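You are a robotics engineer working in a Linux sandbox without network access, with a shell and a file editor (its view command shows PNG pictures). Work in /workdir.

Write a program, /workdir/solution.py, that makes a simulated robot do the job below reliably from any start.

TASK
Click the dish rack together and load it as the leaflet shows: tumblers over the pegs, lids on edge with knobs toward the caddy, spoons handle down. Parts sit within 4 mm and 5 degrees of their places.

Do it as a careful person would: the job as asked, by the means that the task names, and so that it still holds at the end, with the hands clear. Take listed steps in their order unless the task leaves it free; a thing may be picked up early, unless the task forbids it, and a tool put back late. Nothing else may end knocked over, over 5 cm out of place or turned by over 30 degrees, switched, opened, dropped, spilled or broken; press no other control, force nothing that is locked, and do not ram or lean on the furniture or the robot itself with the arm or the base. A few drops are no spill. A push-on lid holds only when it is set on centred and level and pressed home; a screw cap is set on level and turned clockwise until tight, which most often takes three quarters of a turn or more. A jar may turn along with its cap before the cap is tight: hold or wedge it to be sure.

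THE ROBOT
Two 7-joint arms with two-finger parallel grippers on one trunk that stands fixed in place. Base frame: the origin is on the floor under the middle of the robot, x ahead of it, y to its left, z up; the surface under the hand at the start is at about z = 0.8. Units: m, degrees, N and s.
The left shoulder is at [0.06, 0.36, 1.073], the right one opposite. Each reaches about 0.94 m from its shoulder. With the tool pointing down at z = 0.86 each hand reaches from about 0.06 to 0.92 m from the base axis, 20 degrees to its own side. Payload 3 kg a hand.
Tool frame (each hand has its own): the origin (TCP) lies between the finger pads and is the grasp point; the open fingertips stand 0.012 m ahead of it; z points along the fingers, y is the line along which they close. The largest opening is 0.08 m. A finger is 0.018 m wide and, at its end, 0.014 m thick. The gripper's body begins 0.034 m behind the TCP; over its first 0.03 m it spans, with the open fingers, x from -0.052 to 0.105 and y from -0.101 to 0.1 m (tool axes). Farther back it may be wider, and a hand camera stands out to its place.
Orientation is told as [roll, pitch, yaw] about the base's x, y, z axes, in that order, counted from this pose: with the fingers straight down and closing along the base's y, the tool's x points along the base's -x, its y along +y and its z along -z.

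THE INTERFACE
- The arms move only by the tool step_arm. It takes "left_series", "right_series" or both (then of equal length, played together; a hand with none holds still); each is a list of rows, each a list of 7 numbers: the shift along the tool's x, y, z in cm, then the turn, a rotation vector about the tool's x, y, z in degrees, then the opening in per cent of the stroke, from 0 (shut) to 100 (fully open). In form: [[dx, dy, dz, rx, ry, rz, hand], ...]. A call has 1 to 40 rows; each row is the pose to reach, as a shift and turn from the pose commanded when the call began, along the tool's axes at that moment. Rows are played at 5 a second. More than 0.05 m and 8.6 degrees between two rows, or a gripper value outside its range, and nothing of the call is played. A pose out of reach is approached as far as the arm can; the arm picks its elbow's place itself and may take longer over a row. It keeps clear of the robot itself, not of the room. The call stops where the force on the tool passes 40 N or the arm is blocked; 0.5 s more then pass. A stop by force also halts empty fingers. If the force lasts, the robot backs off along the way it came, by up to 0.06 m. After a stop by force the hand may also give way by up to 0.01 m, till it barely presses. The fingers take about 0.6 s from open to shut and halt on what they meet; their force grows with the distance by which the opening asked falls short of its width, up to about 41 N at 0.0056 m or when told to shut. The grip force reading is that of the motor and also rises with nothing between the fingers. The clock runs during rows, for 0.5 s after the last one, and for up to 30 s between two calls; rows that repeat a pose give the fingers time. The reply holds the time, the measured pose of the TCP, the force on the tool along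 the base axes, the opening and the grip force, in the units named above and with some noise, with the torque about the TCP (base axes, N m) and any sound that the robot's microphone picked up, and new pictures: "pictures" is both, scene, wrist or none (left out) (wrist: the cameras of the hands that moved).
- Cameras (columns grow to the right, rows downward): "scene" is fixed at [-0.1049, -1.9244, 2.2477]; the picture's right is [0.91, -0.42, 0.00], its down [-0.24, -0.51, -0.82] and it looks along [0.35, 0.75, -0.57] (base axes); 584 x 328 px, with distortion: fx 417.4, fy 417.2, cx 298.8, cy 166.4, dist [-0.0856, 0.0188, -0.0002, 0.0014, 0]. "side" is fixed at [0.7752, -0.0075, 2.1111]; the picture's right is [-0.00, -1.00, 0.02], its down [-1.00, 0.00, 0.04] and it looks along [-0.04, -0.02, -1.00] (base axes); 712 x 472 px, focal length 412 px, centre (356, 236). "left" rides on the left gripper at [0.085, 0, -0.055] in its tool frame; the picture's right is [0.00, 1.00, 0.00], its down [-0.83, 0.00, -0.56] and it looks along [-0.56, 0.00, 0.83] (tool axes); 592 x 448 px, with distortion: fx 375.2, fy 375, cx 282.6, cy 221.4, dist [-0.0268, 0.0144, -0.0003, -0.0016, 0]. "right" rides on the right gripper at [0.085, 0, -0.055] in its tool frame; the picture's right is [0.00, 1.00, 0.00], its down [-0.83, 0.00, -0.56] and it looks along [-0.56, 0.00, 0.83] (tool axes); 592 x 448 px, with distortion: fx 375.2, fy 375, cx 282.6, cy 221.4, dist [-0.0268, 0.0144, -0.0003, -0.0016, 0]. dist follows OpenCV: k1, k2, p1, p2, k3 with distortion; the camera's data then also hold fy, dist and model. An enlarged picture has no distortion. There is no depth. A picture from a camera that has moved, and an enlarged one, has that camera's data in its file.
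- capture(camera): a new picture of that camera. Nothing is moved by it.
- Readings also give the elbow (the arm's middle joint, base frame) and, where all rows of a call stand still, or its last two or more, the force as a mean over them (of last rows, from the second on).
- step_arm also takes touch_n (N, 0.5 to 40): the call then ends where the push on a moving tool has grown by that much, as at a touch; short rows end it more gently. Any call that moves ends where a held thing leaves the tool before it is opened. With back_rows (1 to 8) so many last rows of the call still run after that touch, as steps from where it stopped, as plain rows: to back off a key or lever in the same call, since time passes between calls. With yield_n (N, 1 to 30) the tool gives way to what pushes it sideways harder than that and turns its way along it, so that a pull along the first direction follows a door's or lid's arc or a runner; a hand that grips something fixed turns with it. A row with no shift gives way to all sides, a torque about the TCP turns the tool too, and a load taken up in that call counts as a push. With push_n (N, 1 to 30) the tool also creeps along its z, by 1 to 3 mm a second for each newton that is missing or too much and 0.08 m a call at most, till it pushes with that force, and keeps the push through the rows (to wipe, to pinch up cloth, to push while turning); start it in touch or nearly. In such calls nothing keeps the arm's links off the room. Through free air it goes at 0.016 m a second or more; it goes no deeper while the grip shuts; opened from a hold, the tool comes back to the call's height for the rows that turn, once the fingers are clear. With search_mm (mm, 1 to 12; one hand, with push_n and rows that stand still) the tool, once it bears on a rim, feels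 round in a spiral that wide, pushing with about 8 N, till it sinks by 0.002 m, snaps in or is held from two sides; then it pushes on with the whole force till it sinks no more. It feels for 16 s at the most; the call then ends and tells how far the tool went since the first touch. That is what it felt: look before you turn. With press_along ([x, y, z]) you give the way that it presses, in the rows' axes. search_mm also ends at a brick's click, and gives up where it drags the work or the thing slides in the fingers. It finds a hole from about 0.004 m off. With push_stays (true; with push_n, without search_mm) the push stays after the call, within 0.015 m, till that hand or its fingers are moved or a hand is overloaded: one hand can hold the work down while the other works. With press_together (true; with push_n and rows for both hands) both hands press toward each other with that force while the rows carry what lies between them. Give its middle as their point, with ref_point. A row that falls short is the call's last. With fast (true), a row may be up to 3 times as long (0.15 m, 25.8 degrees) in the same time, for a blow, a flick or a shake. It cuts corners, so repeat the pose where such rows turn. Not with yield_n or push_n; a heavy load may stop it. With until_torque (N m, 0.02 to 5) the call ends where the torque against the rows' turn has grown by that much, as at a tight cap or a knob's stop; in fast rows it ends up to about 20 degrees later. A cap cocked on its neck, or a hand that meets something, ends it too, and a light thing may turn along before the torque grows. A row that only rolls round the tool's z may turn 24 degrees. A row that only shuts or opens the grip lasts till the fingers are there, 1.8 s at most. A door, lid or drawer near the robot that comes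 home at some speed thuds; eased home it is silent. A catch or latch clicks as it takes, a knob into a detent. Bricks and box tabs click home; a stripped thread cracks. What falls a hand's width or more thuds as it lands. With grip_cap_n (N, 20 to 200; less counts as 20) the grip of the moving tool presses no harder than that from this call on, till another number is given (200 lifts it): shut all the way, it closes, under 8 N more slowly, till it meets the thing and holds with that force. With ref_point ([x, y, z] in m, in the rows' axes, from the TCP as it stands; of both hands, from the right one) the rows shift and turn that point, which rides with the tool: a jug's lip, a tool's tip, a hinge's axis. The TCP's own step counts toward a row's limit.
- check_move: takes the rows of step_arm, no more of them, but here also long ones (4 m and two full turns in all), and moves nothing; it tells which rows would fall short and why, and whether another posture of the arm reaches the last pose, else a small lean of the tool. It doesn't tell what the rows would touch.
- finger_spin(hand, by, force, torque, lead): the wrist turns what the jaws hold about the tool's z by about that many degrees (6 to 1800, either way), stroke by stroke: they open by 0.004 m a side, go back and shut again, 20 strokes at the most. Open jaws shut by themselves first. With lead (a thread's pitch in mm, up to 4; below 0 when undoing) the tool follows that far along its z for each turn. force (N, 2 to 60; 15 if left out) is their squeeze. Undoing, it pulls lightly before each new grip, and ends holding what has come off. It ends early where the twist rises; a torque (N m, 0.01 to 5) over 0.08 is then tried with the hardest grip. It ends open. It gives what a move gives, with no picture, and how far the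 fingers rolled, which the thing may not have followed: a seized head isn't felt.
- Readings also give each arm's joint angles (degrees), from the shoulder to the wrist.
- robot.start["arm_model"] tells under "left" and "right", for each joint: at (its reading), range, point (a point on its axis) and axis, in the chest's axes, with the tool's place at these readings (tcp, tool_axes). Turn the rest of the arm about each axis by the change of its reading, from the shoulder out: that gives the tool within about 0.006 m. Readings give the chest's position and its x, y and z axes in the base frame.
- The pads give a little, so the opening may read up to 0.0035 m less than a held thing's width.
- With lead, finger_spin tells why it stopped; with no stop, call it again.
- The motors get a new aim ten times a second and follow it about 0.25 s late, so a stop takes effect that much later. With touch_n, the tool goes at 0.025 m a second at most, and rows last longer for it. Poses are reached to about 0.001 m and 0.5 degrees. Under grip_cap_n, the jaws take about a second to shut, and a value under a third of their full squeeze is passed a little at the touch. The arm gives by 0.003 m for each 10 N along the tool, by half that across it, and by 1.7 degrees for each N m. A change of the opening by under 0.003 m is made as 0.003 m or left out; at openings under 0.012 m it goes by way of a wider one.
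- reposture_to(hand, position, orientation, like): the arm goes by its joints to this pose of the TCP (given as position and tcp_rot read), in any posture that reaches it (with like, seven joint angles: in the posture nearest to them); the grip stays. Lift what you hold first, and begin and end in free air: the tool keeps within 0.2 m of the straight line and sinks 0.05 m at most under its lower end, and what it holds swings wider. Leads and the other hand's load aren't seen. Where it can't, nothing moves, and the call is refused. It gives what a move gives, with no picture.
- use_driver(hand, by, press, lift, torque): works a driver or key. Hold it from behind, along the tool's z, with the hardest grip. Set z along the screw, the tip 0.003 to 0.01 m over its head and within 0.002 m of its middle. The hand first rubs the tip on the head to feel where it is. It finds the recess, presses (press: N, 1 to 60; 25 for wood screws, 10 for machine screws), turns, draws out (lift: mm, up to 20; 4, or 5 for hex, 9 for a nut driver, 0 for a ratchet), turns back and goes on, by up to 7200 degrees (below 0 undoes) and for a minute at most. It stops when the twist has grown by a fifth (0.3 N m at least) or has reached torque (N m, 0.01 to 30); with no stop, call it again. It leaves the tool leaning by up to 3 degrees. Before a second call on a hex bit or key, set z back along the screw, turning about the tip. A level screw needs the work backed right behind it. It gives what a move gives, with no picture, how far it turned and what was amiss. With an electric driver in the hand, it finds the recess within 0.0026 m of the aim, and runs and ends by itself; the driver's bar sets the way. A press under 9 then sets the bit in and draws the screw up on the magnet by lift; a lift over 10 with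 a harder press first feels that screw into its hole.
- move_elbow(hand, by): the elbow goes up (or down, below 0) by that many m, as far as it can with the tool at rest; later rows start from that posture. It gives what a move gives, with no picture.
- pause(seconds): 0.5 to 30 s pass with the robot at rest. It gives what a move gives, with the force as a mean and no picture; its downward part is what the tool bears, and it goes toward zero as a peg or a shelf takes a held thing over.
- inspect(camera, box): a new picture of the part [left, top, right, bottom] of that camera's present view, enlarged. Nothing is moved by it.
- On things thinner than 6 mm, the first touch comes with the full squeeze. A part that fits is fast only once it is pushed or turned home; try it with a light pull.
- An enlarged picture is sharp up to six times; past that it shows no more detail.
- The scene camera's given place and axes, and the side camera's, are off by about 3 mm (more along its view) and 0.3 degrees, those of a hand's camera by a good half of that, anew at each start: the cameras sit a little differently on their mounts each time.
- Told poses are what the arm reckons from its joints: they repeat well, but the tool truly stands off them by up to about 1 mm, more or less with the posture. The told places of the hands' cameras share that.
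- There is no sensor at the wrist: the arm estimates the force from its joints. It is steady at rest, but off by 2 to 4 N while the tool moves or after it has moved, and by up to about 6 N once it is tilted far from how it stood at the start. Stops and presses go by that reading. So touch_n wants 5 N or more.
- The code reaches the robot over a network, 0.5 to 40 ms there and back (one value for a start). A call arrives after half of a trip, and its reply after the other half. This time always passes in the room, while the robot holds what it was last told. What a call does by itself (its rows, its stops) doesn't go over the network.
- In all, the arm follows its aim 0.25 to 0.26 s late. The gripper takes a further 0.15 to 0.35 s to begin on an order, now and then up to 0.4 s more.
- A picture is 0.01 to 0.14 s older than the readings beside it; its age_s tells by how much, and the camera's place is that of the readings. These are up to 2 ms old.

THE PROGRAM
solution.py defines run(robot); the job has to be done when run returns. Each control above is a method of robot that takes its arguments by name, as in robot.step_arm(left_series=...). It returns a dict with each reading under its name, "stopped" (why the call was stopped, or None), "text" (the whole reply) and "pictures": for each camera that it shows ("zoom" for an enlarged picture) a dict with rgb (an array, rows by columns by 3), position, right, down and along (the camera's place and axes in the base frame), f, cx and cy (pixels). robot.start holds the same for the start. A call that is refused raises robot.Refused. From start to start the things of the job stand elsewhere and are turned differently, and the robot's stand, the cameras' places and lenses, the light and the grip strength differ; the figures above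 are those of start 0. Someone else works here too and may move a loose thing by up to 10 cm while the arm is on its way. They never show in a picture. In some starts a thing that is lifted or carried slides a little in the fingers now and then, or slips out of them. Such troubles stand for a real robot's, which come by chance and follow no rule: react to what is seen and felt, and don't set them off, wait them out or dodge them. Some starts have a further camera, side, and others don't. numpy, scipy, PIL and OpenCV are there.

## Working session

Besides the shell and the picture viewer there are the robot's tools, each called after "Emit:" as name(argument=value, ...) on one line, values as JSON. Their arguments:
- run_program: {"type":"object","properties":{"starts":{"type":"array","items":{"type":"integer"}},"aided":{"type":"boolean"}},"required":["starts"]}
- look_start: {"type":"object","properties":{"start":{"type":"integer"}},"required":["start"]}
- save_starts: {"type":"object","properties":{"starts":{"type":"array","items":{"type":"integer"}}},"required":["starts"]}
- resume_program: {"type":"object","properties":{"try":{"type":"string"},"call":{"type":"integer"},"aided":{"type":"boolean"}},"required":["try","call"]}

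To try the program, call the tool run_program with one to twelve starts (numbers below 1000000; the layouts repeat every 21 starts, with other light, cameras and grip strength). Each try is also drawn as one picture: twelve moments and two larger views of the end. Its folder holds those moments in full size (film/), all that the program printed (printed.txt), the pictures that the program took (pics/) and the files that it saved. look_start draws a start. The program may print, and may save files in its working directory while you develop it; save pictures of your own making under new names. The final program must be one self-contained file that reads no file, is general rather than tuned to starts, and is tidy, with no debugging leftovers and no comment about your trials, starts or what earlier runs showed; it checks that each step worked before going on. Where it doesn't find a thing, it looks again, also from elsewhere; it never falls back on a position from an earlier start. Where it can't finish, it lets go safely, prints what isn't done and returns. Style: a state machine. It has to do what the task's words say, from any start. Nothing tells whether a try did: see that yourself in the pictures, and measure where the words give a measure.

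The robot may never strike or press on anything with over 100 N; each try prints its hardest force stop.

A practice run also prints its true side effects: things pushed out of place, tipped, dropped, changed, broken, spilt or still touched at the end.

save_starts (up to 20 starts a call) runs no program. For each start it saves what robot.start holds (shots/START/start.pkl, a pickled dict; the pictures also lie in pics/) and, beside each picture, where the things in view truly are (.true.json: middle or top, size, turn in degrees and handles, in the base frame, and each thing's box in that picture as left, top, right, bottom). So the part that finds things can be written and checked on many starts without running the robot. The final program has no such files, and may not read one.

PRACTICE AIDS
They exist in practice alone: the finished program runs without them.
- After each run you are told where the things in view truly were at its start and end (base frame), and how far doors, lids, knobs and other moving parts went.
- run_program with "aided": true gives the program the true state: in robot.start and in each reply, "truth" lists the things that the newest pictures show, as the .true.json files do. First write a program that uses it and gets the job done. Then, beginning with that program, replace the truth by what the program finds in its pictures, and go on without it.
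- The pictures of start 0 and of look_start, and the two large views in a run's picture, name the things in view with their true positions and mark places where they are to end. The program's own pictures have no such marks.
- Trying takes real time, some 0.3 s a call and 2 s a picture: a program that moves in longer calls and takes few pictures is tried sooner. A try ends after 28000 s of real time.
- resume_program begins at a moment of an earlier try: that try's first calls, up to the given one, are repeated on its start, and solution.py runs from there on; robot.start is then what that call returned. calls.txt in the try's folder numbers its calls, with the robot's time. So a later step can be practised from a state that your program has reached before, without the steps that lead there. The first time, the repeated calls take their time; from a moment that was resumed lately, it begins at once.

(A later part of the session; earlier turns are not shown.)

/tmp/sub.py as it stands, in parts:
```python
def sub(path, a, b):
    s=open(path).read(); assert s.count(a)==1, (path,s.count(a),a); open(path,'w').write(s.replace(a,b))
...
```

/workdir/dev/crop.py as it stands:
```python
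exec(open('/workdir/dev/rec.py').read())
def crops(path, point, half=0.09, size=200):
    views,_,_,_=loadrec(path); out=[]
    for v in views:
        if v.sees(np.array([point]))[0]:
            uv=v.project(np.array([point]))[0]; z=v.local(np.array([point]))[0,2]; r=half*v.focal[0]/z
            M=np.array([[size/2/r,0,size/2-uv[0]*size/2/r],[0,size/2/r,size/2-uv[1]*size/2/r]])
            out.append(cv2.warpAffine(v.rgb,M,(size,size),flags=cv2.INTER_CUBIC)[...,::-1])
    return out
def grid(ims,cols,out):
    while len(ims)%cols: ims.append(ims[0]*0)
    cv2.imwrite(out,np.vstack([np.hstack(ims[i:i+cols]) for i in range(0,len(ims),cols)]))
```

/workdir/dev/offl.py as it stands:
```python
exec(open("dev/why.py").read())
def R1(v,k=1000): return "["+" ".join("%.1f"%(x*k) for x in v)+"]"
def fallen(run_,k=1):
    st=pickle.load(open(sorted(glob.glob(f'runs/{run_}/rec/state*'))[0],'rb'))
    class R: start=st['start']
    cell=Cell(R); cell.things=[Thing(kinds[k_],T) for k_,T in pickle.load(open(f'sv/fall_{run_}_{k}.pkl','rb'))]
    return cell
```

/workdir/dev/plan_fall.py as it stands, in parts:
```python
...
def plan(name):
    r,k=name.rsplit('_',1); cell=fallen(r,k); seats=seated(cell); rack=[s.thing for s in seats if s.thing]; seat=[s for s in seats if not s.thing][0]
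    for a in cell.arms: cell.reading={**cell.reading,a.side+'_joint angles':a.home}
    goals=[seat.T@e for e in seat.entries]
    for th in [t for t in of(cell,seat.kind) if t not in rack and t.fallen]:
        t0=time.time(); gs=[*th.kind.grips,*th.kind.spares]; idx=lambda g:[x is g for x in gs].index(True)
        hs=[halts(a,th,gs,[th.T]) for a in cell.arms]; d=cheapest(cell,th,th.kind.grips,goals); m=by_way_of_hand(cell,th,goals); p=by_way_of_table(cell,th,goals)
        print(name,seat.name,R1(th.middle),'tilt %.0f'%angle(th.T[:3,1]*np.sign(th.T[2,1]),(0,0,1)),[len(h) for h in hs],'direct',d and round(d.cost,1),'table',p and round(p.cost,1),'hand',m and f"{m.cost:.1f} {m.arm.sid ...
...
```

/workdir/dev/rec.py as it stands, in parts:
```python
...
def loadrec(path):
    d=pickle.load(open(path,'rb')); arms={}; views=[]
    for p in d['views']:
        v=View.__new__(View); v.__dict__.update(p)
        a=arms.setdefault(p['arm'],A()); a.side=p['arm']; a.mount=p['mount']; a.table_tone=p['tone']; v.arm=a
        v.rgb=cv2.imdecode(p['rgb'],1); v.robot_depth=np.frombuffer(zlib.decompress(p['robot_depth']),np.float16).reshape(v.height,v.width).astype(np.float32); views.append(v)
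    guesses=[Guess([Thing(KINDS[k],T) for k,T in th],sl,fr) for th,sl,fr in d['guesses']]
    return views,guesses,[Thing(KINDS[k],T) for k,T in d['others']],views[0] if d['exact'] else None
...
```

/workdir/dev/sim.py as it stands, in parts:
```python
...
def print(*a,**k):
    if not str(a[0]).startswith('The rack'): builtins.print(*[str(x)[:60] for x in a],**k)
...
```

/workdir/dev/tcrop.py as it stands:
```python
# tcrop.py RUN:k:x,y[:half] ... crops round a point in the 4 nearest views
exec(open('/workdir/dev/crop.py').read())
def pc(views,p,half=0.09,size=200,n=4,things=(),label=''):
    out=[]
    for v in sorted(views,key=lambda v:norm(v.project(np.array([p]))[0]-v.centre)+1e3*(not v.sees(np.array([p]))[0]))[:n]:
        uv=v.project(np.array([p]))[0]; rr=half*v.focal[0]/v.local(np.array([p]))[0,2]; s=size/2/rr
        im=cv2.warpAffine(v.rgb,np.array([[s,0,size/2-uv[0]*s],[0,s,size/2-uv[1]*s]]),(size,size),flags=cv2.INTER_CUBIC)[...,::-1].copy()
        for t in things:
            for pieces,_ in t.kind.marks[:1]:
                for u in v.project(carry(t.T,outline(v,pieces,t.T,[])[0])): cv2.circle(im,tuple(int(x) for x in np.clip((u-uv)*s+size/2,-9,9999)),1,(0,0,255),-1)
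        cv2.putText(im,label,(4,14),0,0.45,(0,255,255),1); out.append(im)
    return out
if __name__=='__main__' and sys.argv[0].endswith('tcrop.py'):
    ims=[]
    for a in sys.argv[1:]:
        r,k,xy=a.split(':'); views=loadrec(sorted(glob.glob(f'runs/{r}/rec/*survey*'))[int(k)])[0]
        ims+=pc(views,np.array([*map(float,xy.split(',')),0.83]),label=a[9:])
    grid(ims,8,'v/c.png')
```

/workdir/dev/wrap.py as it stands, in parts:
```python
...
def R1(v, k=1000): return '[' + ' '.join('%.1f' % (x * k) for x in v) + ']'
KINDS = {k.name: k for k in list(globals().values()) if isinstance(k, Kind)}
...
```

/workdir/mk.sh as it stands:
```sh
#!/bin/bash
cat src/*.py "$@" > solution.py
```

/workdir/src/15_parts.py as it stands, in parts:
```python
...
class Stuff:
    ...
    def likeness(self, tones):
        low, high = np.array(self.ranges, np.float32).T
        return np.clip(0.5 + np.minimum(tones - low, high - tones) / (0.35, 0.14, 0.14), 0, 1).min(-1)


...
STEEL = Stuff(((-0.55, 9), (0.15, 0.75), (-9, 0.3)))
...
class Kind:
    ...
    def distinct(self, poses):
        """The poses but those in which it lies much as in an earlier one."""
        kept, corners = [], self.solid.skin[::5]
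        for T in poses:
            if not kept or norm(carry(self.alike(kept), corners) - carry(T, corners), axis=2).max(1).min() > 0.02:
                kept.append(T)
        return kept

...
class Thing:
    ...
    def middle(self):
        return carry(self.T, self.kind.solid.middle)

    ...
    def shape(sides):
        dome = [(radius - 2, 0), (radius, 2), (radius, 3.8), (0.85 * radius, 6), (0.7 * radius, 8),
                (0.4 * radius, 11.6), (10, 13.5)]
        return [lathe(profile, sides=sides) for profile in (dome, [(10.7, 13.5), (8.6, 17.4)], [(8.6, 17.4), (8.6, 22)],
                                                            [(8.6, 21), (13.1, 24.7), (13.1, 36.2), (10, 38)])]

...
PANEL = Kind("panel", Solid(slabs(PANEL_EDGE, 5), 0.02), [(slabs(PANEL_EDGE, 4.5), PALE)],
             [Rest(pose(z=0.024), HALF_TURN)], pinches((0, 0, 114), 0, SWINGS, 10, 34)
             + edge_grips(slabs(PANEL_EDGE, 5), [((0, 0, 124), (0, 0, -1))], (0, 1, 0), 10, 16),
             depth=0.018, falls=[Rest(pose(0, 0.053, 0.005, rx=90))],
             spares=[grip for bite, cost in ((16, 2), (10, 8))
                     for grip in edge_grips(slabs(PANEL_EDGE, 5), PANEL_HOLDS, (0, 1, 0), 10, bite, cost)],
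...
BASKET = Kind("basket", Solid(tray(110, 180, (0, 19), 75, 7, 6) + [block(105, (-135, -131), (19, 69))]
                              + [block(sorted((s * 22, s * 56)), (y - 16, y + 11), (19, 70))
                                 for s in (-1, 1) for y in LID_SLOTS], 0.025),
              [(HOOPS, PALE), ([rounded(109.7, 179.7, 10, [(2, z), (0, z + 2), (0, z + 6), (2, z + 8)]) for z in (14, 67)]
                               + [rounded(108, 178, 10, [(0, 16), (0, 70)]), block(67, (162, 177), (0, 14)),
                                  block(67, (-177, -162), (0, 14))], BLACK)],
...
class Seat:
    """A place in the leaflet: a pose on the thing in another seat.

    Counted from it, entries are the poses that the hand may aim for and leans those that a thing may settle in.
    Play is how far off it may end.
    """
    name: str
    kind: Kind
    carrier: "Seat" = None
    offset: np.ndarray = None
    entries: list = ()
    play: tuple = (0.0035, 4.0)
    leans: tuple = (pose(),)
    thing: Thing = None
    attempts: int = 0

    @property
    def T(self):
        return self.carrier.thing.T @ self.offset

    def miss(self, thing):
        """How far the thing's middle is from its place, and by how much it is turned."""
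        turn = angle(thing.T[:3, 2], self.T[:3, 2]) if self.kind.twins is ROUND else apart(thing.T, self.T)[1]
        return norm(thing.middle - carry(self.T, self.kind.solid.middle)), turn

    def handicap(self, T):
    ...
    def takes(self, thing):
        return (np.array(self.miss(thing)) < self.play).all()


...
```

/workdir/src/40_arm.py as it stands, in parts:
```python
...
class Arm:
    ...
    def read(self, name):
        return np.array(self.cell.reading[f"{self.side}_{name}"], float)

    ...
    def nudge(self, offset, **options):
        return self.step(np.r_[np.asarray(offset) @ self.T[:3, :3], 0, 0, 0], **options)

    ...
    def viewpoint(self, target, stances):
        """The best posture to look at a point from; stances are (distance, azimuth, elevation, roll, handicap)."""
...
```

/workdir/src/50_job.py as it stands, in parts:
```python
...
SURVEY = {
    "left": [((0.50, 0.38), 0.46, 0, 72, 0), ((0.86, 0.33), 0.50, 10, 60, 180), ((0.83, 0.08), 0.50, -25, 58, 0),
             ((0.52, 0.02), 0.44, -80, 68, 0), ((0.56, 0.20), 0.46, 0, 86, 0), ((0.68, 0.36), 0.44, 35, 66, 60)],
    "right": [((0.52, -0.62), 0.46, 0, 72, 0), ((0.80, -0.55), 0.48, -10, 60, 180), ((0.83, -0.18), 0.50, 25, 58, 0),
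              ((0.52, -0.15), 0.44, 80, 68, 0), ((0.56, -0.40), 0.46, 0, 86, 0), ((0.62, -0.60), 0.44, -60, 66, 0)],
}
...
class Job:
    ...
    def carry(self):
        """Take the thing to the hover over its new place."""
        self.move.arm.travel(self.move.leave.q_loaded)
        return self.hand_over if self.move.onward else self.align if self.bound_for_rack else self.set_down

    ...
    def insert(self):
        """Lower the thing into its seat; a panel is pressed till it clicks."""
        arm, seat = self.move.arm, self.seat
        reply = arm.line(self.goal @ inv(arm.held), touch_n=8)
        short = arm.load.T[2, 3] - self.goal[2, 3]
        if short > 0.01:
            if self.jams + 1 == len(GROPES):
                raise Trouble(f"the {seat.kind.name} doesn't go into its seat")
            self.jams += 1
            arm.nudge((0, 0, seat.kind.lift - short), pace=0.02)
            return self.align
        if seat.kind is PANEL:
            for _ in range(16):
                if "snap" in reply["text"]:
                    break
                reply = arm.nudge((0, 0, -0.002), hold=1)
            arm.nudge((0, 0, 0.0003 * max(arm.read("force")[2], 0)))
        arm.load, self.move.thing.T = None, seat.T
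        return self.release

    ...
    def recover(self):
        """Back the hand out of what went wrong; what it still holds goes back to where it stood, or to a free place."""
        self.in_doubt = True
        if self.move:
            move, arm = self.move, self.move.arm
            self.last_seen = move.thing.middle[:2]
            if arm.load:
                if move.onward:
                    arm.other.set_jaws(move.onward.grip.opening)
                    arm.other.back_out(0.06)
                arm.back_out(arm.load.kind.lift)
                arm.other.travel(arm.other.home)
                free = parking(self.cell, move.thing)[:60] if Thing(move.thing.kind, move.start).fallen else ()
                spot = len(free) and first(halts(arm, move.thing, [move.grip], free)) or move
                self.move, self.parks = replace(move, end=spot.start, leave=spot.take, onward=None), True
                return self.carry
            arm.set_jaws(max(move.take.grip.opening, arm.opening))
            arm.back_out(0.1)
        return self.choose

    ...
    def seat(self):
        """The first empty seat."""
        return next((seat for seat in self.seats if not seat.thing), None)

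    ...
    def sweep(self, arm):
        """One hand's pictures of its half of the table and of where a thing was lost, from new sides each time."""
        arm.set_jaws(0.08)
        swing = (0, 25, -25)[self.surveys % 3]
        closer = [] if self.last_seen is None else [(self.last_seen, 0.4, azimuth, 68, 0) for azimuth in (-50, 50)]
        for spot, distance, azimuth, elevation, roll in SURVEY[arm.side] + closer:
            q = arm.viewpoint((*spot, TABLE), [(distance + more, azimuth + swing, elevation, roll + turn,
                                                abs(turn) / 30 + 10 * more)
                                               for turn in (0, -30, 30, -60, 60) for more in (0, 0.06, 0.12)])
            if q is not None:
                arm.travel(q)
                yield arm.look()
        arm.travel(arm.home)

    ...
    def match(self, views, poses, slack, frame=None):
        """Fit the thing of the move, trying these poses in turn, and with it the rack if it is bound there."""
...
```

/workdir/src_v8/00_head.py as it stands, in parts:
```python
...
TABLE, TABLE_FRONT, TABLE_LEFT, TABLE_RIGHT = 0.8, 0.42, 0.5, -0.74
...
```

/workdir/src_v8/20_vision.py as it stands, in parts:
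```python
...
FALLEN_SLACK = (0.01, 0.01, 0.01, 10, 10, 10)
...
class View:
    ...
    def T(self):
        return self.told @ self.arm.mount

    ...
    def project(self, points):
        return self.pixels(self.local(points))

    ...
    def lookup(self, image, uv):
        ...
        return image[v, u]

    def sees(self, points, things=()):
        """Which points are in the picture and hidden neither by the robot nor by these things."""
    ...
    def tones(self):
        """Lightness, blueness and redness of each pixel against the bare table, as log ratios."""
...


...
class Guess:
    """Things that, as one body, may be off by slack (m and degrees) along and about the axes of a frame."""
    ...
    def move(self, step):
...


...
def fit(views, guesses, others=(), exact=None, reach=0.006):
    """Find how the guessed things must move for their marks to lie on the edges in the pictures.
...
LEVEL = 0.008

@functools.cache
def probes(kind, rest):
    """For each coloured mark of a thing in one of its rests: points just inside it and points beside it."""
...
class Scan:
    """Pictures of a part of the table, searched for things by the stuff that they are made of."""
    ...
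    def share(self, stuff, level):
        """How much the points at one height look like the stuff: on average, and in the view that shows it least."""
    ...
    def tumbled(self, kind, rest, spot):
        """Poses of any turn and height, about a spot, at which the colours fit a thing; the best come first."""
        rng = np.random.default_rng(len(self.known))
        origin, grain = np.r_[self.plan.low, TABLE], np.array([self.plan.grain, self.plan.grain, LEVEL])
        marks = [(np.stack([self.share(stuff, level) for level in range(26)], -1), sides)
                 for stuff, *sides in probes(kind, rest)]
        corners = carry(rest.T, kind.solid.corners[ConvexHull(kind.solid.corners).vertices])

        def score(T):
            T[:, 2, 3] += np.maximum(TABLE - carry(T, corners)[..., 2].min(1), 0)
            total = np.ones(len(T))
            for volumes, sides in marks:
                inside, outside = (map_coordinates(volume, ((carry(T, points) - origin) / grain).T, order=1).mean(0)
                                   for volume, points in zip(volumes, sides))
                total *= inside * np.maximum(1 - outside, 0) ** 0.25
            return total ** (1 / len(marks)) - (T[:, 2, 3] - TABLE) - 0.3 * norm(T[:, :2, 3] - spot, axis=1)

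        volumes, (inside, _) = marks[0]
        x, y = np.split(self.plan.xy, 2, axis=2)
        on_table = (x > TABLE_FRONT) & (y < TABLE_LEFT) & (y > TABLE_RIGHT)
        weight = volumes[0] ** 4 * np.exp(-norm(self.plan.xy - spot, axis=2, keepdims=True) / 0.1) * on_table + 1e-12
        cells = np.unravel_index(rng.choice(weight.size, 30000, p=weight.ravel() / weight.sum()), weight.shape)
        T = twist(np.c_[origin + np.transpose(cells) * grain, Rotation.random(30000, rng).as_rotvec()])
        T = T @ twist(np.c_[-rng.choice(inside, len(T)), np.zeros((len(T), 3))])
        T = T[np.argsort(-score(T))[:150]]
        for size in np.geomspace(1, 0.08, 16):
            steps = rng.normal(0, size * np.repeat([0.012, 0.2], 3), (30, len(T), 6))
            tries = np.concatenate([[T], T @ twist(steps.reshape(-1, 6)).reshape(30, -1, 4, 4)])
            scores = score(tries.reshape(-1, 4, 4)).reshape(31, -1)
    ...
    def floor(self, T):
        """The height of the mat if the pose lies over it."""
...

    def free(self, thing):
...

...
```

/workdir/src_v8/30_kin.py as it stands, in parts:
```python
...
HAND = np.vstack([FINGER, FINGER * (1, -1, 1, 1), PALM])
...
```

```bash
cd /workdir && rm -rf src_v9 && cp -r src src_v9 && sed -n 298,308p <(cat src/10_shapes.py src/20_vision.py) && python - <<'E'
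exec(open('/workdir/dev/sub.py').read())
# panels: a click is the proof
sub(P,"""    Play is how far off it may end.
""","""    Play is how far off it may end; a panel is in once it has clicked.
""")
sub(P,"""    attempts: int = 0

""","""    attempts: int = 0
    clicked: bool = False

""")
sub(P,"""        return (np.array(self.miss(thing)) < self.play).all()
""","""        return self.clicked if self.kind is PANEL else (np.array(self.miss(thing)) < self.play).all()
""")
sub(J,"""            for _ in range(16):
                if "snap" in reply["text"]:
                    break
                reply = arm.nudge((0, 0, -0.002), hold=1)
            arm.nudge((0, 0, 0.0003 * max(arm.read("force")[2], 0)))
""","""            pushes = (arm.nudge((0, 0, -0.002), hold=1) for _ in range(16))
            seat.clicked = any("snap" in reply["text"] for reply in itertools.chain([reply], pushes))
            arm.nudge((0, 0, 0.0003 * max(arm.read("force")[2], 0)))
""")
sub(J,"""            self.last_seen = move.thing.middle[:2]
            if arm.load:
""","""            self.last_seen = move.thing.middle[:2]
            if self.seat.clicked:
                self.seat.thing, move.thing.T, arm.load = move.thing, self.seat.T, None
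            if arm.load:
""")
# things that fall into the basket
sub(V,"""@functools.cache
def probes(""","""def ground(things, spots):
    \"\"\"The height at which what falls on these spots comes to lie: on the table or in the basket.\"\"\"
    height = np.full(spots.shape[:-1], TABLE)
    for basket in (thing for thing in things if thing.kind is BASKET):
        inside = (np.abs((spots - basket.T[:2, 3]) @ basket.T[:2, :2]) < BASKET.solid.high[:2]).all(-1)
        height[inside] = basket.T[2, 3] + 0.019
    return height


@functools.cache
def probes(""")
sub(V,"""        marks = [(np.stack([self.share(stuff, level) for level in range(26)], -1), sides)
""","""        floor = ground(self.known, self.plan.xy)
        heights = np.arange(TABLE, floor.max() + 0.2, LEVEL)
        marks = [(np.stack([self.share(stuff, level) for level in range(len(heights))], -1), sides)
""")
sub(V,"""            T[:, 2, 3] += np.maximum(TABLE - carry(T, corners)[..., 2].min(1), 0)
""","""            below = ground(self.known, T[:, :2, 3])
            T[:, 2, 3] += np.maximum(below - carry(T, corners)[..., 2].min(1), 0)
""")
sub(V,"""- (T[:, 2, 3] - TABLE) - 0.3 *""","""- (T[:, 2, 3] - below) - 0.3 *""")
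sub(V,"""        on_table = (x > TABLE_FRONT) & (y < TABLE_LEFT) & (y > TABLE_RIGHT)
""","""        on_table = (x > TABLE_FRONT) & (y < TABLE_LEFT) & (y > TABLE_RIGHT) & (heights >= floor[..., None])
""")
sub(J,"""        closer = [] if self.last_seen is None else [(self.last_seen, 0.4, azimuth, 68, 0) for azimuth in (-50, 50)]
        for spot, distance, azimuth, elevation, roll in SURVEY[arm.side] + closer:
            q = arm.viewpoint((*spot, TABLE), [(distance + more, azimuth + swing, elevation, roll + turn,
                                                abs(turn) / 30 + 10 * more)
                                               for turn in (0, -30, 30, -60, 60) for more in (0, 0.06, 0.12)])
""","""        closer = [] if self.last_seen is None else [(self.last_seen, 0.4, azimuth, 68, 0) for azimuth in (-50, 50)]
        for spot, distance, azimuth, elevation, roll in SURVEY[arm.side] + closer:
            stances = [(distance + more, azimuth + swing, elevation, roll + turn, abs(turn) / 30 + 10 * more)
                       for turn in (0, -30, 30, -60, 60) for more in (0, 0.06, 0.12)]
            q = arm.viewpoint((*spot, ground(self.rack, np.array(spot)) if spot is self.last_seen else TABLE), stances)
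""")
E
./mk.sh dev/wrap.py; cat dev/par.sh; for f in runs/039*/printed.txt; do echo $f; grep -E "DROP|survey" $f | cut -c1-70 | tr '\n' ';'; echo; done
```

```text
        match = aslant if aslant.support > match.support + 0.1 else match
    return match


# ---------------------------------------------------------------- the table seen from above

class Plan:
    """A grid over the table, in which pictures are redrawn as if seen from straight above."""

    def __init__(self, grain, low=(0.36, -0.92), high=(1.2, 0.66)):
        self.grain, self.low = grain, np.array(low)
# par.sh script args... : split args over two processes
export OMP_NUM_THREADS=1 OPENBLAS_NUM_THREADS=1; s=$1; shift; a=(); b=(); i=0; for x in "$@"; do if ((i++%2)); then b+=($x); else a+=($x); fi; done
python $s "${a[@]}" > /tmp/a.txt 2>&1 & python $s "${b[@]}" > /tmp/b.txt 2>&1; wait; sort /tmp/a.txt /tmp/b.txt
runs/039_start12/printed.txt
survey 1 missing [];survey 2 missing [];DROP lid 1 leg 2/3 share 0.59 [781.6 -396.4 1104.7];survey 3 missing [];DROP caddy leg 1/4 share 0.54 [690.9 374.8 967.5];survey 4 missing [];DROP spoon 1 leg 2/3 share 0.43 [699.3 -420.2 1080.1];survey 5 missing [];
runs/039_start13/printed.txt
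survey 1 missing [];survey 2 missing [];
runs/039_start14/printed.txt
survey 1 missing [];survey 2 missing ['caddy', 'panel'];survey 3 missing ['panel'];survey 4 missing ['spoon', 'caddy', 'panel'];survey 5 missing ['spoon', 'caddy', 'panel'];survey 6 missing ['spoon', 'caddy', 'panel'];survey 7 missing ['caddy', 'panel'];survey 8 missing ['caddy', 'panel'];
runs/039_start15/printed.txt
survey 1 missing [];DROP lid 4 leg 1/2 share 0.92 [745.5 -392.3 1114.3];survey 2 missing [];DROP caddy leg 3/3 share 0.38 [682.3 -226.6 1200.7];survey 3 missing ['caddy'];survey 4 missing ['caddy'];survey 5 missing ['caddy'];survey 6 missing ['caddy'];survey 7 missing ['caddy'];survey 8 missing [];
runs/039_start16/printed.txt
survey 1 missing [];survey 2 missing [];DROP lid 3 leg 2/5 share 0.47 [652.4 -464.3 914.4];survey 3 missing [];survey 4 missing ['small lid'];survey 5 missing ['small lid'];survey 6 missing ['small lid'];survey 7 missing ['small lid'];survey 8 missing ['small lid'];
runs/039_start17/printed.txt
survey 1 missing [];DROP lid 4 leg 1/3 share 0.13 [690.5 -537.3 908.2];survey 2 missing [];DROP caddy leg 2/3 share 0.71 [709.9 -76.8 1209.2];survey 3 missing ['caddy'];survey 4 missing ['caddy'];survey 5 missing ['caddy'];survey 6 missing ['caddy'];survey 7 missing ['caddy'];survey 8 missing ['caddy'];
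runs/039_start19/printed.txt
survey 1 missing [];DROP lid 1 leg 2/3 share 0.45 [799.0 -401.7 1076.2];survey 2 missing ['small lid'];survey 3 missing ['small lid'];survey 4 missing [];DROP caddy leg 1/1 share 0.20 [589.7 402.6 972.8];survey 5 missing [];DROP spoon 1 leg 3/3 share 0.46 [845.2 -348.4 1121.4];survey 6 missing [];survey 7 missing [];
runs/039_start20/printed.txt
survey 1 missing [];DROP lid 1 leg 2/3 share 0.60 [769.2 -411.0 1106.9];survey 2 missing [];DROP caddy leg 1/1 share 0.73 [664.9 309.5 979.5];survey 3 missing [];survey 4 missing [];survey 5 missing [];survey 6 missing [];survey 7 missing [];survey 8 missing [];
```

```bash
cd /workdir && bash dev/par.sh dev/resurvey.py 039_start16:3 039_start15:2 039_start17:2 039_start19:1 | cut -c1-300; python dev/resurvey.py show 039_start16:3 039_start15:2 039_start17:2 039_start19:1; OMP_NUM_THREADS=1 python - <<'E'
exec(open('/workdir/dev/tcrop.py').read().split("if __name__")[0])
ims=[]
for r,k,p in (('039_start15',2,(0.72,-0.2,1.0)),('039_start17',2,(0.74,-0.1,1.0))):
    views=loadrec(sorted(glob.glob(f'runs/{r}/rec/*survey*'))[k])[0]
    ims+=pc(views,np.array(p),half=0.2,size=400,n=4)
grid(ims,4,'v/d.png')
E
```

```text
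039_start15 2 46s caddy fall0 [764.5 -273.7 1034.3] z[0.0 -0.9 -0.5] s=0.93;  []
039_start16 3 44s MISSING ['small lid']
039_start17 2 46s MISSING ['caddy']
039_start19 1 86s large lid fall0 [732.2 -423.5 847.0] z[0.1 -0.3 0.9] s=0.96; MISSING ['small lid']
```

View /workdir/v/d.png

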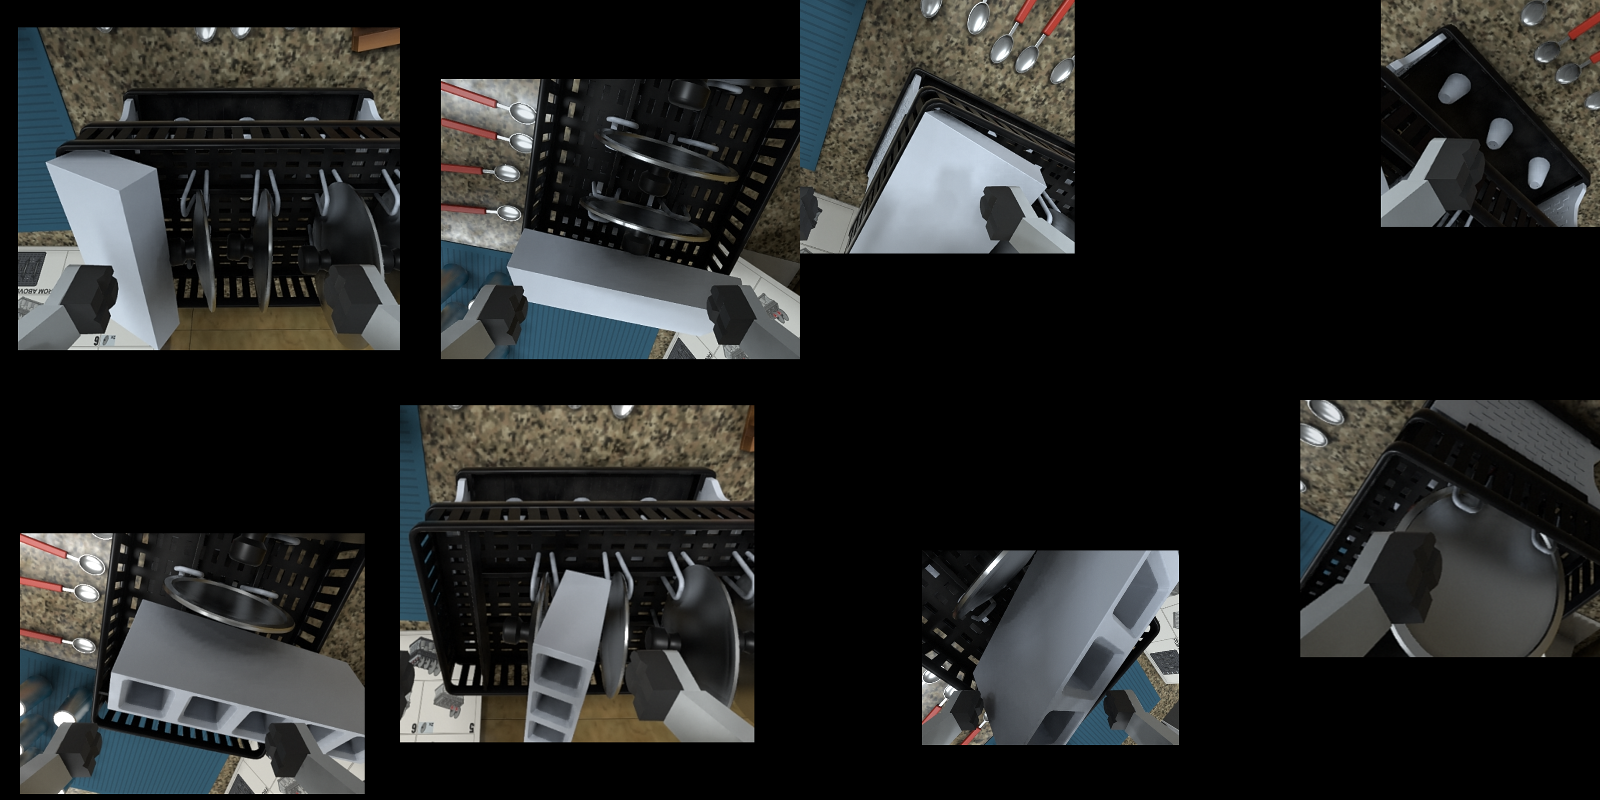

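```bash
cd /workdir && cat > /tmp/t.py <<'E'
exec(open('/workdir/dev/tcrop.py').read().split("if __name__")[0])
r,k,kind,spot=sys.argv[1],int(sys.argv[2]),KINDS[sys.argv[3]],np.array(eval(sys.argv[4]))
views,_,known,_=loadrec(sorted(glob.glob(f'runs/{r}/rec/*survey*'))[k])
scan=Scan(views,known); fall=kind.falls[0]
poses=kind.distinct(scan.tumbled(kind,fall,spot)); looks=replace(kind,marks=fall.marks or kind.marks); ims=[]
for T in poses[:12]:
    T0=T
    for reach in (0.02,0.01):
        m,=fit(views,[Guess([Thing(looks,T)],FALLEN_SLACK)],scan.known,reach=reach); T=m.move@T
    th=Thing(kind,T); print(R1(T0[:3,3]),R1(T0[:3,2],1),'->',R1(th.middle),R1(T[:3,2],1),'%.2f %.2f'%(m.support,m.weakest),scan.free(th))
    if len(ims)<16: ims+=pc(views,th.middle,half=0.13,n=2,things=[th])
grid(ims,8,'v/c.png')
E
OMP_NUM_THREADS=1 python /tmp/t.py 039_start16 4 "small lid" "(0.76,-0.13)"
```

```text
[698.4 -135.1 1020.7] [-0.9 -0.4 -0.2] -> [679.4 -153.6 1008.9] [-0.9 -0.4 -0.0] 0.16 0.14 True
[682.5 -129.1 1020.0] [0.9 0.4 0.0] -> [705.7 -126.2 1017.0] [0.9 0.5 0.1] 0.17 0.16 True
[673.3 -124.5 1021.0] [0.8 0.6 -0.0] -> [682.2 -112.4 1020.2] [0.8 0.7 -0.0] 0.20 0.16 True
[695.8 -115.1 1013.2] [-0.3 -0.9 0.5] -> [695.6 -135.5 1002.7] [-0.4 -0.8 0.4] 0.12 0.12 True
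[692.5 -127.6 1019.1] [-0.7 -0.7 0.2] -> [678.1 -146.6 1026.4] [-0.7 -0.7 0.1] 0.17 0.14 True
[683.4 -137.0 1021.0] [0.8 0.6 0.0] -> [702.0 -130.6 1021.3] [0.8 0.6 -0.1] 0.21 0.18 True
[681.8 -120.8 1020.6] [-0.6 -0.8 0.1] -> [666.3 -138.5 1021.3] [-0.7 -0.7 0.1] 0.18 0.12 True
[688.0 -125.6 1021.2] [-0.8 -0.6 -0.0] -> [665.0 -141.3 1023.8] [-0.8 -0.5 -0.0] 0.19 0.14 True
[690.7 -118.3 1020.1] [-0.9 -0.4 -0.2] -> [667.5 -121.0 1024.4] [-0.8 -0.4 -0.4] 0.18 0.16 True
[697.4 -129.9 998.9] [-0.6 0.1 -0.8] -> [683.3 -128.7 983.6] [-0.6 0.1 -0.8] 0.21 0.17 True
[699.0 -128.3 1016.7] [-0.9 -0.0 -0.4] -> [671.3 -123.5 1024.0] [-0.9 -0.1 -0.4] 0.21 0.20 True
[682.6 -121.3 1019.7] [0.2 0.9 -0.3] -> [678.7 -103.3 1007.7] [0.3 0.9 -0.2] 0.17 0.13 True
```

View /workdir/v/c.png

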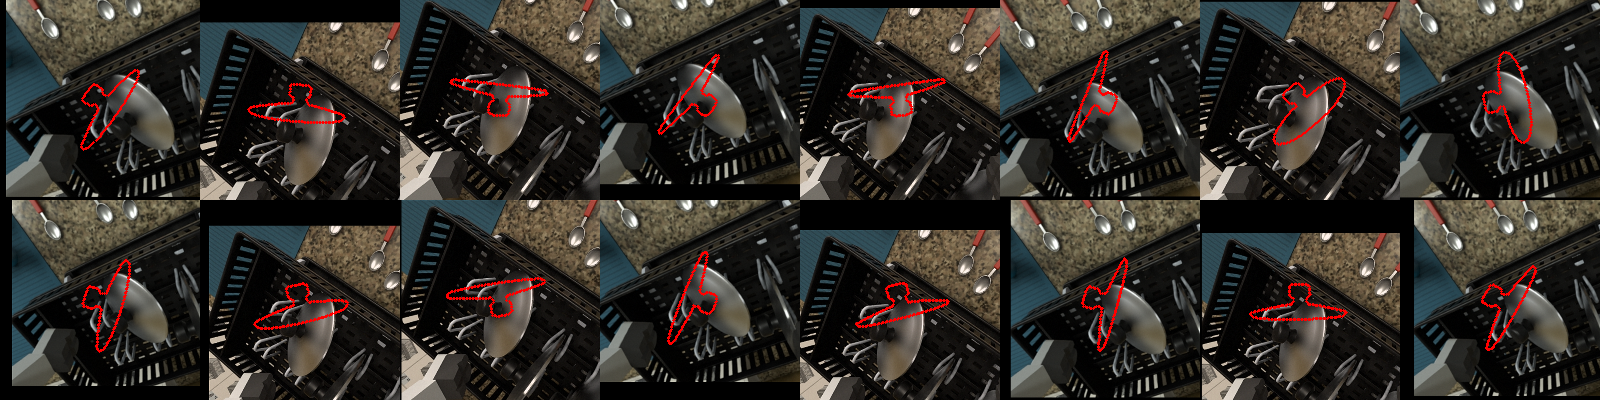

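```bash
cd /workdir && cat > /tmp/t2.py <<'E'
exec(open('/workdir/dev/tcrop.py').read().split("if __name__")[0])
views,_,known,_=loadrec(sorted(glob.glob('runs/039_start16/rec/*survey*'))[4])
scan=Scan(views,known); p=np.array([0.73,-0.12,1.02]); ims=[]
vs=[i for i,v in enumerate(views) if v.sees(p[None])[0]]; print(len(views),vs)
import copy
for i in vs[:8]: ims+=pc([views[i]],p,half=0.11,n=1)
for mode in (0,1):
  for i in vs[:8]:
    v=copy.copy(views[i]); t=scan.tones[i]
    v.rgb=np.uint8(255*np.dstack([STEEL.likeness(t)]*3)) if mode==0 else np.uint8(np.clip(np.dstack([(t[...,0]+1.5)/3,(t[...,1]+0.25),(t[...,2]+0.5)]),0,1)*255)
    ims+=pc([v],p,half=0.11,n=1)
    if mode: 
        uv=v.project(p[None])[0].astype(int); print(i,[np.round(v.lookup(t,(uv+d)[None])[0],2) for d in ((0,0),(10,0),(-10,0),(0,10),(0,-10))])
grid(ims,len(vs[:8]),'v/c.png')
E
OMP_NUM_THREADS=1 python /tmp/t2.py
```

```text
16 [6, 7, 14, 15]
6 [array([-0.07,  0.07, -0.02], dtype=float32), array([ 0.03,  0.11, -0.03], dtype=float32), array([-0.13,  0.28, -0.1 ], dtype=float32), array([ 0.09,  0.09, -0.03], dtype=float32), array([-1.16, -0.05,  0.04], dtype=float32)]
7 [array([-99., -99., -99.], dtype=float32), array([-99., -99., -99.], dtype=float32), array([-99., -99., -99.], dtype=float32), array([-99., -99., -99.], dtype=float32), array([-99., -99., -99.], dtype=float32)]
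14 [array([-0.32,  0.06, -0.01], dtype=float32), array([-0.07,  0.05, -0.01], dtype=float32), array([-99., -99., -99.], dtype=float32), array([-0.36,  0.19, -0.05], dtype=float32), array([-0.33,  0.14, -0.03], dtype=float32)]
15 [array([-99., -99., -99.], dtype=float32), array([-99., -99., -99.], dtype=float32), array([-99., -99., -99.], dtype=float32), array([-99., -99., -99.], dtype=float32), array([-99., -99., -99.], dtype=float32)]
```

View /workdir/v/c.png

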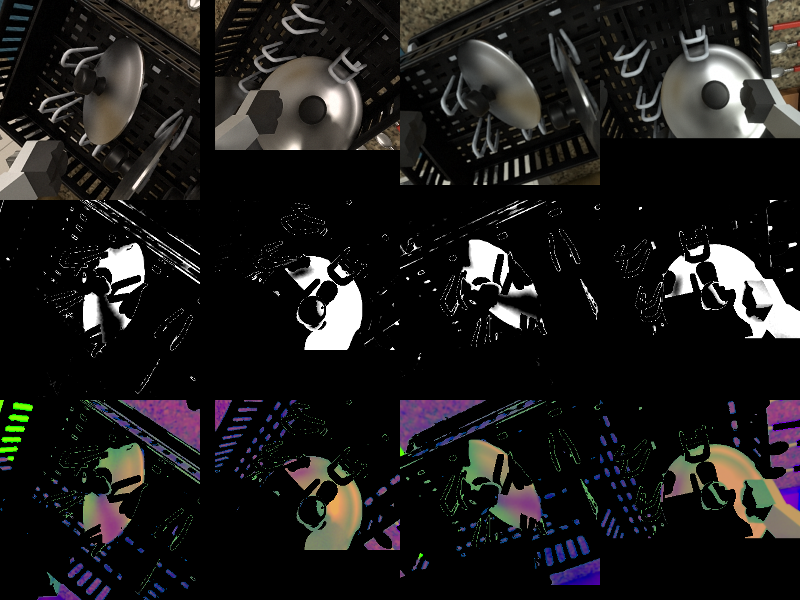

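```bash
cd /workdir && cat dev/plan_fall.py | cut -c1-250; cat runs/039_start20/printed.txt | cut -c1-160; OMP_NUM_THREADS=1 python dev/svw.py 039_start20:2 039_start20:4
```

```text
exec(open("dev/offl.py").read())
def seated(cell):
    seats=leaflet()
    seats[0].thing=of(cell,BASE)[0]
    for s in seats[1:]:
        if not s.carrier.thing: continue
        for t in of(cell,s.kind):
            if norm(t.middle-carry(s.T,s.kind.solid.middle))<0.012: s.thing=t
    return seats
def plan(name):
    r,k=name.rsplit('_',1); cell=fallen(r,k); seats=seated(cell); rack=[s.thing for s in seats if s.thing]; seat=[s for s in seats if not s.thing][0]
    for a in cell.arms: cell.reading={**cell.reading,a.side+'_joint angles':a.home}
    goals=[seat.T@e for e in seat.entries]
    for th in [t for t in of(cell,seat.kind) if t not in rack and t.fallen]:
        t0=time.time(); gs=[*th.kind.grips,*th.kind.spares]; idx=lambda g:[x is g for x in gs].index(True)
        hs=[halts(a,th,gs,[th.T]) for a in cell.arms]; d=cheapest(cell,th,th.kind.grips,goals); m=by_way_of_hand(cell,th,goals); p=by_way_of_table(cell,th,goals)
        print(name,seat.name,R1(th.middle),'tilt %.0f'%angle(th.T[:3,1]*np.sign(th.T[2,1]),(0,0,1)),[len(h) for h in hs],'direct',d and round(d.cost,1),'table',p and round(p.cost,1),'hand',m and f"{m.cost:.1f} {m.arm.side[0]}{idx(m.grip)}->{idx(m.onw
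if __name__=='__main__' and sys.argv[0].endswith('plan_fall.py'):
    for name in sys.argv[1:]: plan(name)
survey 1 missing []
DROP lid 1 leg 2/3 share 0.60 [769.2 -411.0 1106.9]
  #143 heard: thud
carry: the large lid has left the hand
survey 2 missing []
#205 lid 2 r0/5 [662.9 -492.4 842.4] [759.4 -12.4 1039.4]
DROP caddy leg 1/1 share 0.73 [664.9 309.5 979.5]
carry: the caddy has left the hand
survey 3 missing []
#333 caddy choose: no arm can bring a caddy to its seat
survey 4 missing []
#373 caddy choose: no arm can bring a caddy to its seat
survey 5 missing []
#413 caddy choose: no arm can bring a caddy to its seat
survey 6 missing []
#451 caddy choose: no arm can bring a caddy to its seat
survey 7 missing []
#491 caddy choose: no arm can bring a caddy to its seat
survey 8 missing []
Not done: tumbler 1, tumbler 2, tumbler 3, tumbler 4, tumbler 5, tumbler 6, caddy, spoon 1, spoon 2, spoon 3, spoon 4, spoon 5
calls 531 sim 830.2 real 1281
039_start20:2 [('caddy', '[775.1 255.4 819.5]', '[-0.0 0.0 1.0]', '[0.9 -0.5 0.0]')]
039_start20:4 [('caddy', '[775.5 255.8 818.6]', '[-0.0 0.0 1.0]', '[0.9 -0.5 0.0]')]
```

View /workdir/v/c.png

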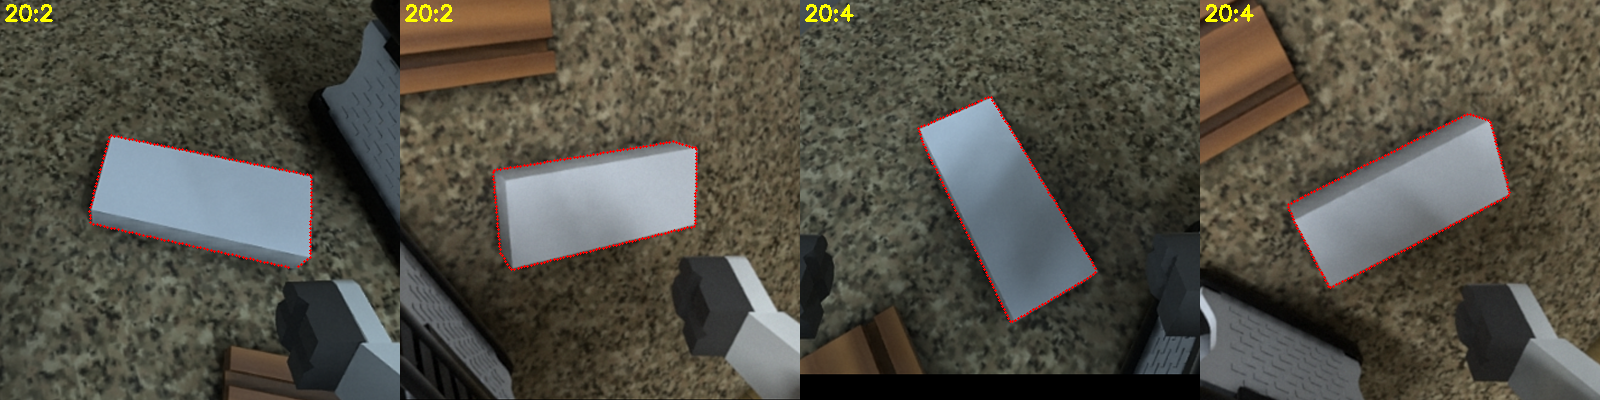

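```bash
cd /workdir && python - <<'E'
import re,glob,collections
import numpy as np
out=collections.defaultdict(list); cnt=collections.Counter()
for f in sorted(glob.glob('runs/0[23]*/log.txt')):
    if f[5:8]<'026': continue
    L=open(f).read().split('\n'); st=None; ws=[]; first=True; head=''
    for i,l in enumerate(L):
        m=re.match(r'#\d+ (.*?)( PARK| HAND)? ([lr])(\d+)/\d+( scoop\d+)? \[.*\] \[.*\]$',l)
        if m: head=m; ws=[]; first=True; drop=False
        if l.startswith('DROP'): drop=True
        if l.startswith('STATE'): st=l.split()[1]
        k=re.search(r'#\d+ t=\S+ ([lr]) \w+ p=.*w=([\d.]+)',l)
        if k and head and k[1]==head[3] and st in('grasp','carry'): ws.append(float(k[2])*1000)
        if head and head[5] or not head or head[2]==' HAND': continue
        kind=re.sub(r' \d','',head[1])
        if 'left the hand' in l and not drop and first: out[kind].append(f'{f[5:16].replace("_start","s").strip("/")} g{head[4]} OUT@{st} w{ws}'); first=False; cnt[kind]+=1
        if 'fit@' in l and st in('align','set_down') and first:
            first=False; cnt[kind]+=1
            v=re.search(r'\[(.*?)\] \[(.*?)\] s=([\d.]+)',l); d=np.array(v[1].split(),float); a=np.array(v[2].split(),float)
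            if abs(d[2])>2.5 or abs(d[0])>4 or abs(a).max()>4 or max(ws)-min(ws)>0.5: out[kind].append(f'{f[5:16].replace("_start","s").strip("/")} g{head[4]} d{d} a{a} s{v[3]} w{ws[0]:.1f}->{ws[-1]:.1f}')
for k in out:
    print('==',k,cnt[k],len(out[k]))
    if k in('tumbler','end panel','caddy','base'): print('\n'.join(out[k][:42]))
E
```

```text
== base 77 6
026s1 g9 d[-2.1 -0.   6.2] a[-1.9 -1.3 -1. ] s0.71 w4.9->5.7
026s6 g0 d[-1.7 -0.3  5.6] a[1.7 8.  0.3] s0.77 w4.7->4.9
028s7 g9 OUT@carry w[4.8, 4.8, 4.8, 0.0]
031s31 g7 d[ 0.2 -0.3  4.3] a[-2.3 -0.5 -0.1] s0.95 w4.7->5.0
032s0 g2 d[-0.5 -0.2  4.7] a[ 2.3 -0.6 -0. ] s0.91 w4.8->5.1
035s0 g2 d[-0.5 -2.   5.9] a[ 1.5 -2.7 -0.9] s0.56 w4.8->5.5
== lid 145 8
== tumbler 237 34
026s4 g2 d[-3.4  0.2  0.6] a[-0.1  4.2  0. ] s0.62 w46.8->46.8
026s6 g2 d[-3.   0.   0.1] a[ 0.2  4.1 -0.1] s0.66 w46.5->46.5
026s6 g7 d[ 0.8 -0.3  1.4] a[-0.6 -1.8 -0.3] s0.84 w47.1->46.3
028s11 g2 d[-3.9  0.2  0.5] a[ 0.3  4.8 -0.1] s0.66 w46.9->46.9
028s12 g2 d[-2.6  0.7 -0. ] a[0.  4.2 0. ] s0.57 w46.8->46.8
028s13 g2 d[-3.3  0.9 -0.3] a[ 0.5  4.2 -0.2] s0.58 w46.8->46.8
028s15 g2 OUT@grasp w[46.9, 46.9, 35.7]
028s16 g7 OUT@grasp w[45.199999999999996, 45.199999999999996, 16.7]
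028s5 g4 OUT@grasp w[45.699999999999996, 45.699999999999996, 10.5]
028s5 g2 d[-2.9 -1.5 -0.1] a[-0.6  4.1  0.1] s0.61 w45.9->45.9
028s8 g7 OUT@grasp w[45.400000000000006, 45.400000000000006, 35.6]
028s8 g2 d[-1.5 -0.3  4.4] a[ 0.7  3.1 -0.1] s0.66 w45.4->44.5
028s9 g2 d[-3.3  0.3  0.5] a[ 0.2  4.8 -0. ] s0.56 w46.8->46.8
030s5 g1 OUT@grasp w[45.699999999999996, 45.699999999999996, 35.7]
031s0 g7 d[-0.9 -0.9  1.1] a[0.2 0.2 0.2] s0.92 w46.0->45.3
031s0 g4 OUT@carry w[46.4, 46.4, 46.4, 0.0]
031s0 g5 d[-0.3 -0.4  2.5] a[-0.3 -0.4 -0.1] s0.82 w47.1->45.8
031s1 g7 d[-2.   0.4  4.5] a[-0.  -0.4 -0. ] s0.77 w45.6->44.8
031s1 g0 OUT@carry w[46.699999999999996, 46.699999999999996, 46.699999999999996, 15.9]
031s1 g7 d[2.5 0.6 3. ] a[-0.  -0.9 -0.1] s0.85 w47.0->46.2
031s19 g5 d[ 0.6 -0.7  2. ] a[ 0.1 -0.2  0. ] s0.76 w47.3->46.4
031s25 g7 d[-3.3 -0.   4.7] a[-0.2 -0.5 -0.2] s0.85 w45.7->44.6
031s31 g6 d[ 4.9 -0.2  4.9] a[ 0.1 -1.2 -0.1] s0.74 w45.4->44.3
031s31 g7 OUT@grasp w[47.5, 47.5, 31.3]
031s35 g5 d[0.4 1.  2.3] a[ 0.2 -0.6  0. ] s0.77 w46.8->46.0
031s35 g7 d[-3.6  1.4  4.1] a[0.1 0.7 0.1] s0.85 w45.6->44.5
031s7 g6 OUT@carry w[45.900000000000006, 45.900000000000006, 45.900000000000006, 0.0]
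031s8 g5 d[-2.7 -0.5  4.5] a[-0.1  1.6 -0. ] s0.77 w45.4->44.5
031s8 g2 d[-3.1 -0.1  0.1] a[ 0.1  4.5 -0. ] s0.64 w46.8->46.8
038s1 g3 OUT@carry w[45.900000000000006, 45.900000000000006, 45.900000000000006, 0.0]
038s5 g2 d[ 0.2 -1.1  0.9] a[-0.3  1.1 -0. ] s0.69 w46.1->45.2
038s6 g4 OUT@grasp w[45.199999999999996, 45.199999999999996, 35.4]
038s7 g4 OUT@grasp w[45.5, 45.5, 35.5]
038s8 g5 d[-2.3  0.2  2.9] a[0.1 1.4 0.1] s0.78 w45.4->44.8
== basket 46 8
== spoon 106 10
== caddy 33 1
031s19 g0 OUT@carry w[14.3, 14.3, 14.3, 0.0]
== end panel 126 5
031s26 g4 d[0.4 0.  2.6] a[-0.8 -1.5  0. ] s0.96 w9.7->9.7
031s7 g5 OUT@grasp w[10.0, 10.0, 0.0]
038s0 g5 d[-1.2 -0.6  6.1] a[ 0.  -1.2 -0.3] s0.66 w9.9->9.5
038s1 g4 d[ 0.1 -1.1  7.4] a[ 0.2 -0.8 -0.5] s0.67 w10.0->9.5
039s14 g2 d[-0.8 -0.8  0.3] a[ 0.2  5.4 -0.4] s0.74 w9.9->9.9
```

```bash
cd /workdir && ./mk.sh && awk 'length>120 {print FILENAME": "FNR": "$0}' src/*.py; python -m pyflakes solution.py 2>&1 | head; python - <<'E'
import ast,re
s=open('/workdir/solution.py').read(); t=ast.parse(s)
names=[n.name for n in ast.walk(t) if isinstance(n,(ast.FunctionDef,ast.ClassDef))]+[x.id for n in t.body if isinstance(n,ast.Assign) for x in ast.walk(n.targets[0]) if isinstance(x,ast.Name)]+[a.asname or a.name for n in t.body if isinstance(n,(ast.Import,ast.ImportFrom)) for a in n.names]
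print([n for n in set(names) if len(re.findall(r'\b'+n+r'\b',s))<2])
E
```

```text
src/15_parts.py: 150:                 grips[-1].scoops.append(Grip(catch, gape, gape + 0.009, cost + (skew / 30) ** 2, (), (swung - catch)[:3, 3]))
src/15_parts.py: 156:     walls = [(sorted((s * x, s * (x - side))), y) for s in (-1, 1)] + [(x, sorted((s * y, s * (y - end)))) for s in (-1, 1)]
src/15_parts.py: 173:     grips = [Grip(tool((-0.004, 0, 0.029), 0, tilt), 0.026, 0.046, ((tilt - 34) / 10) ** 2) for tilt in (26, 30, 33, 35)]
src/15_parts.py: 174:     return Kind(name, Solid(shape(16)), [(shape(48), STEEL), (shape(32)[1:], BLACK)], [Rest(pose(), (0,))], grips, ROUND,
src/15_parts.py: 217:               [(HOOPS, PALE), ([rounded(109.7, 179.7, 10, [(2, z), (0, z + 2), (0, z + 6), (2, z + 8)]) for z in (14, 67)]
src/15_parts.py: 228:                falls=[Rest(pose(-0.04, 0, 0.0287, ry=95), (), [([lathe(CUP)], STEEL), ([lathe(CUP_FOOT)], MIRROR)], 0.42),
src/15_parts.py: 248:               for y, z, tilt in ((0.009, 0.088, 0), (0.009, 0.05, 0), (0.012, 0.05, 30), (0.012, 0.025, 30), (0.012, 0.07, -30))],
src/15_parts.py: 302:     leans = [pose(rx=rx, ry=ry) for rx, ry in ((0, 0), (6, 0), (-6, 0), (0, 5), (0, -5), (7, 6), (7, -6), (-7, 6), (-7, -6))]
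src/20_vision.py: 269:                 pairs.append((plan.xy[i, j], plan.xy[i, j] + plan.grain * (np.linalg.solve(bend, slope) + (u - 7, v - 7))))
src/20_vision.py: 293:     sigma = np.r_[np.tile(np.repeat([0.0018, 0.003], 3), len(arms)), np.tile(np.repeat([0.0003, 0.0004], 3), len(views))]
src/40_arm.py: 31:         low, high = centres.reshape(-1, 3).min(0, initial=9) - within, centres.reshape(-1, 3).max(0, initial=-9) + within
src/50_job.py: 126:         (links, radii), (others, sizes) = (move.arm.body(found[k].q_loaded) for move, found in zip((giving, taking), visits))
src/50_job.py: 489:         return any(other.fallen and other is not thing and other not in self.rack for other in there if other.kind.grips)
python3.13: No module named pyflakes
['__post_init__', 'blend']
```

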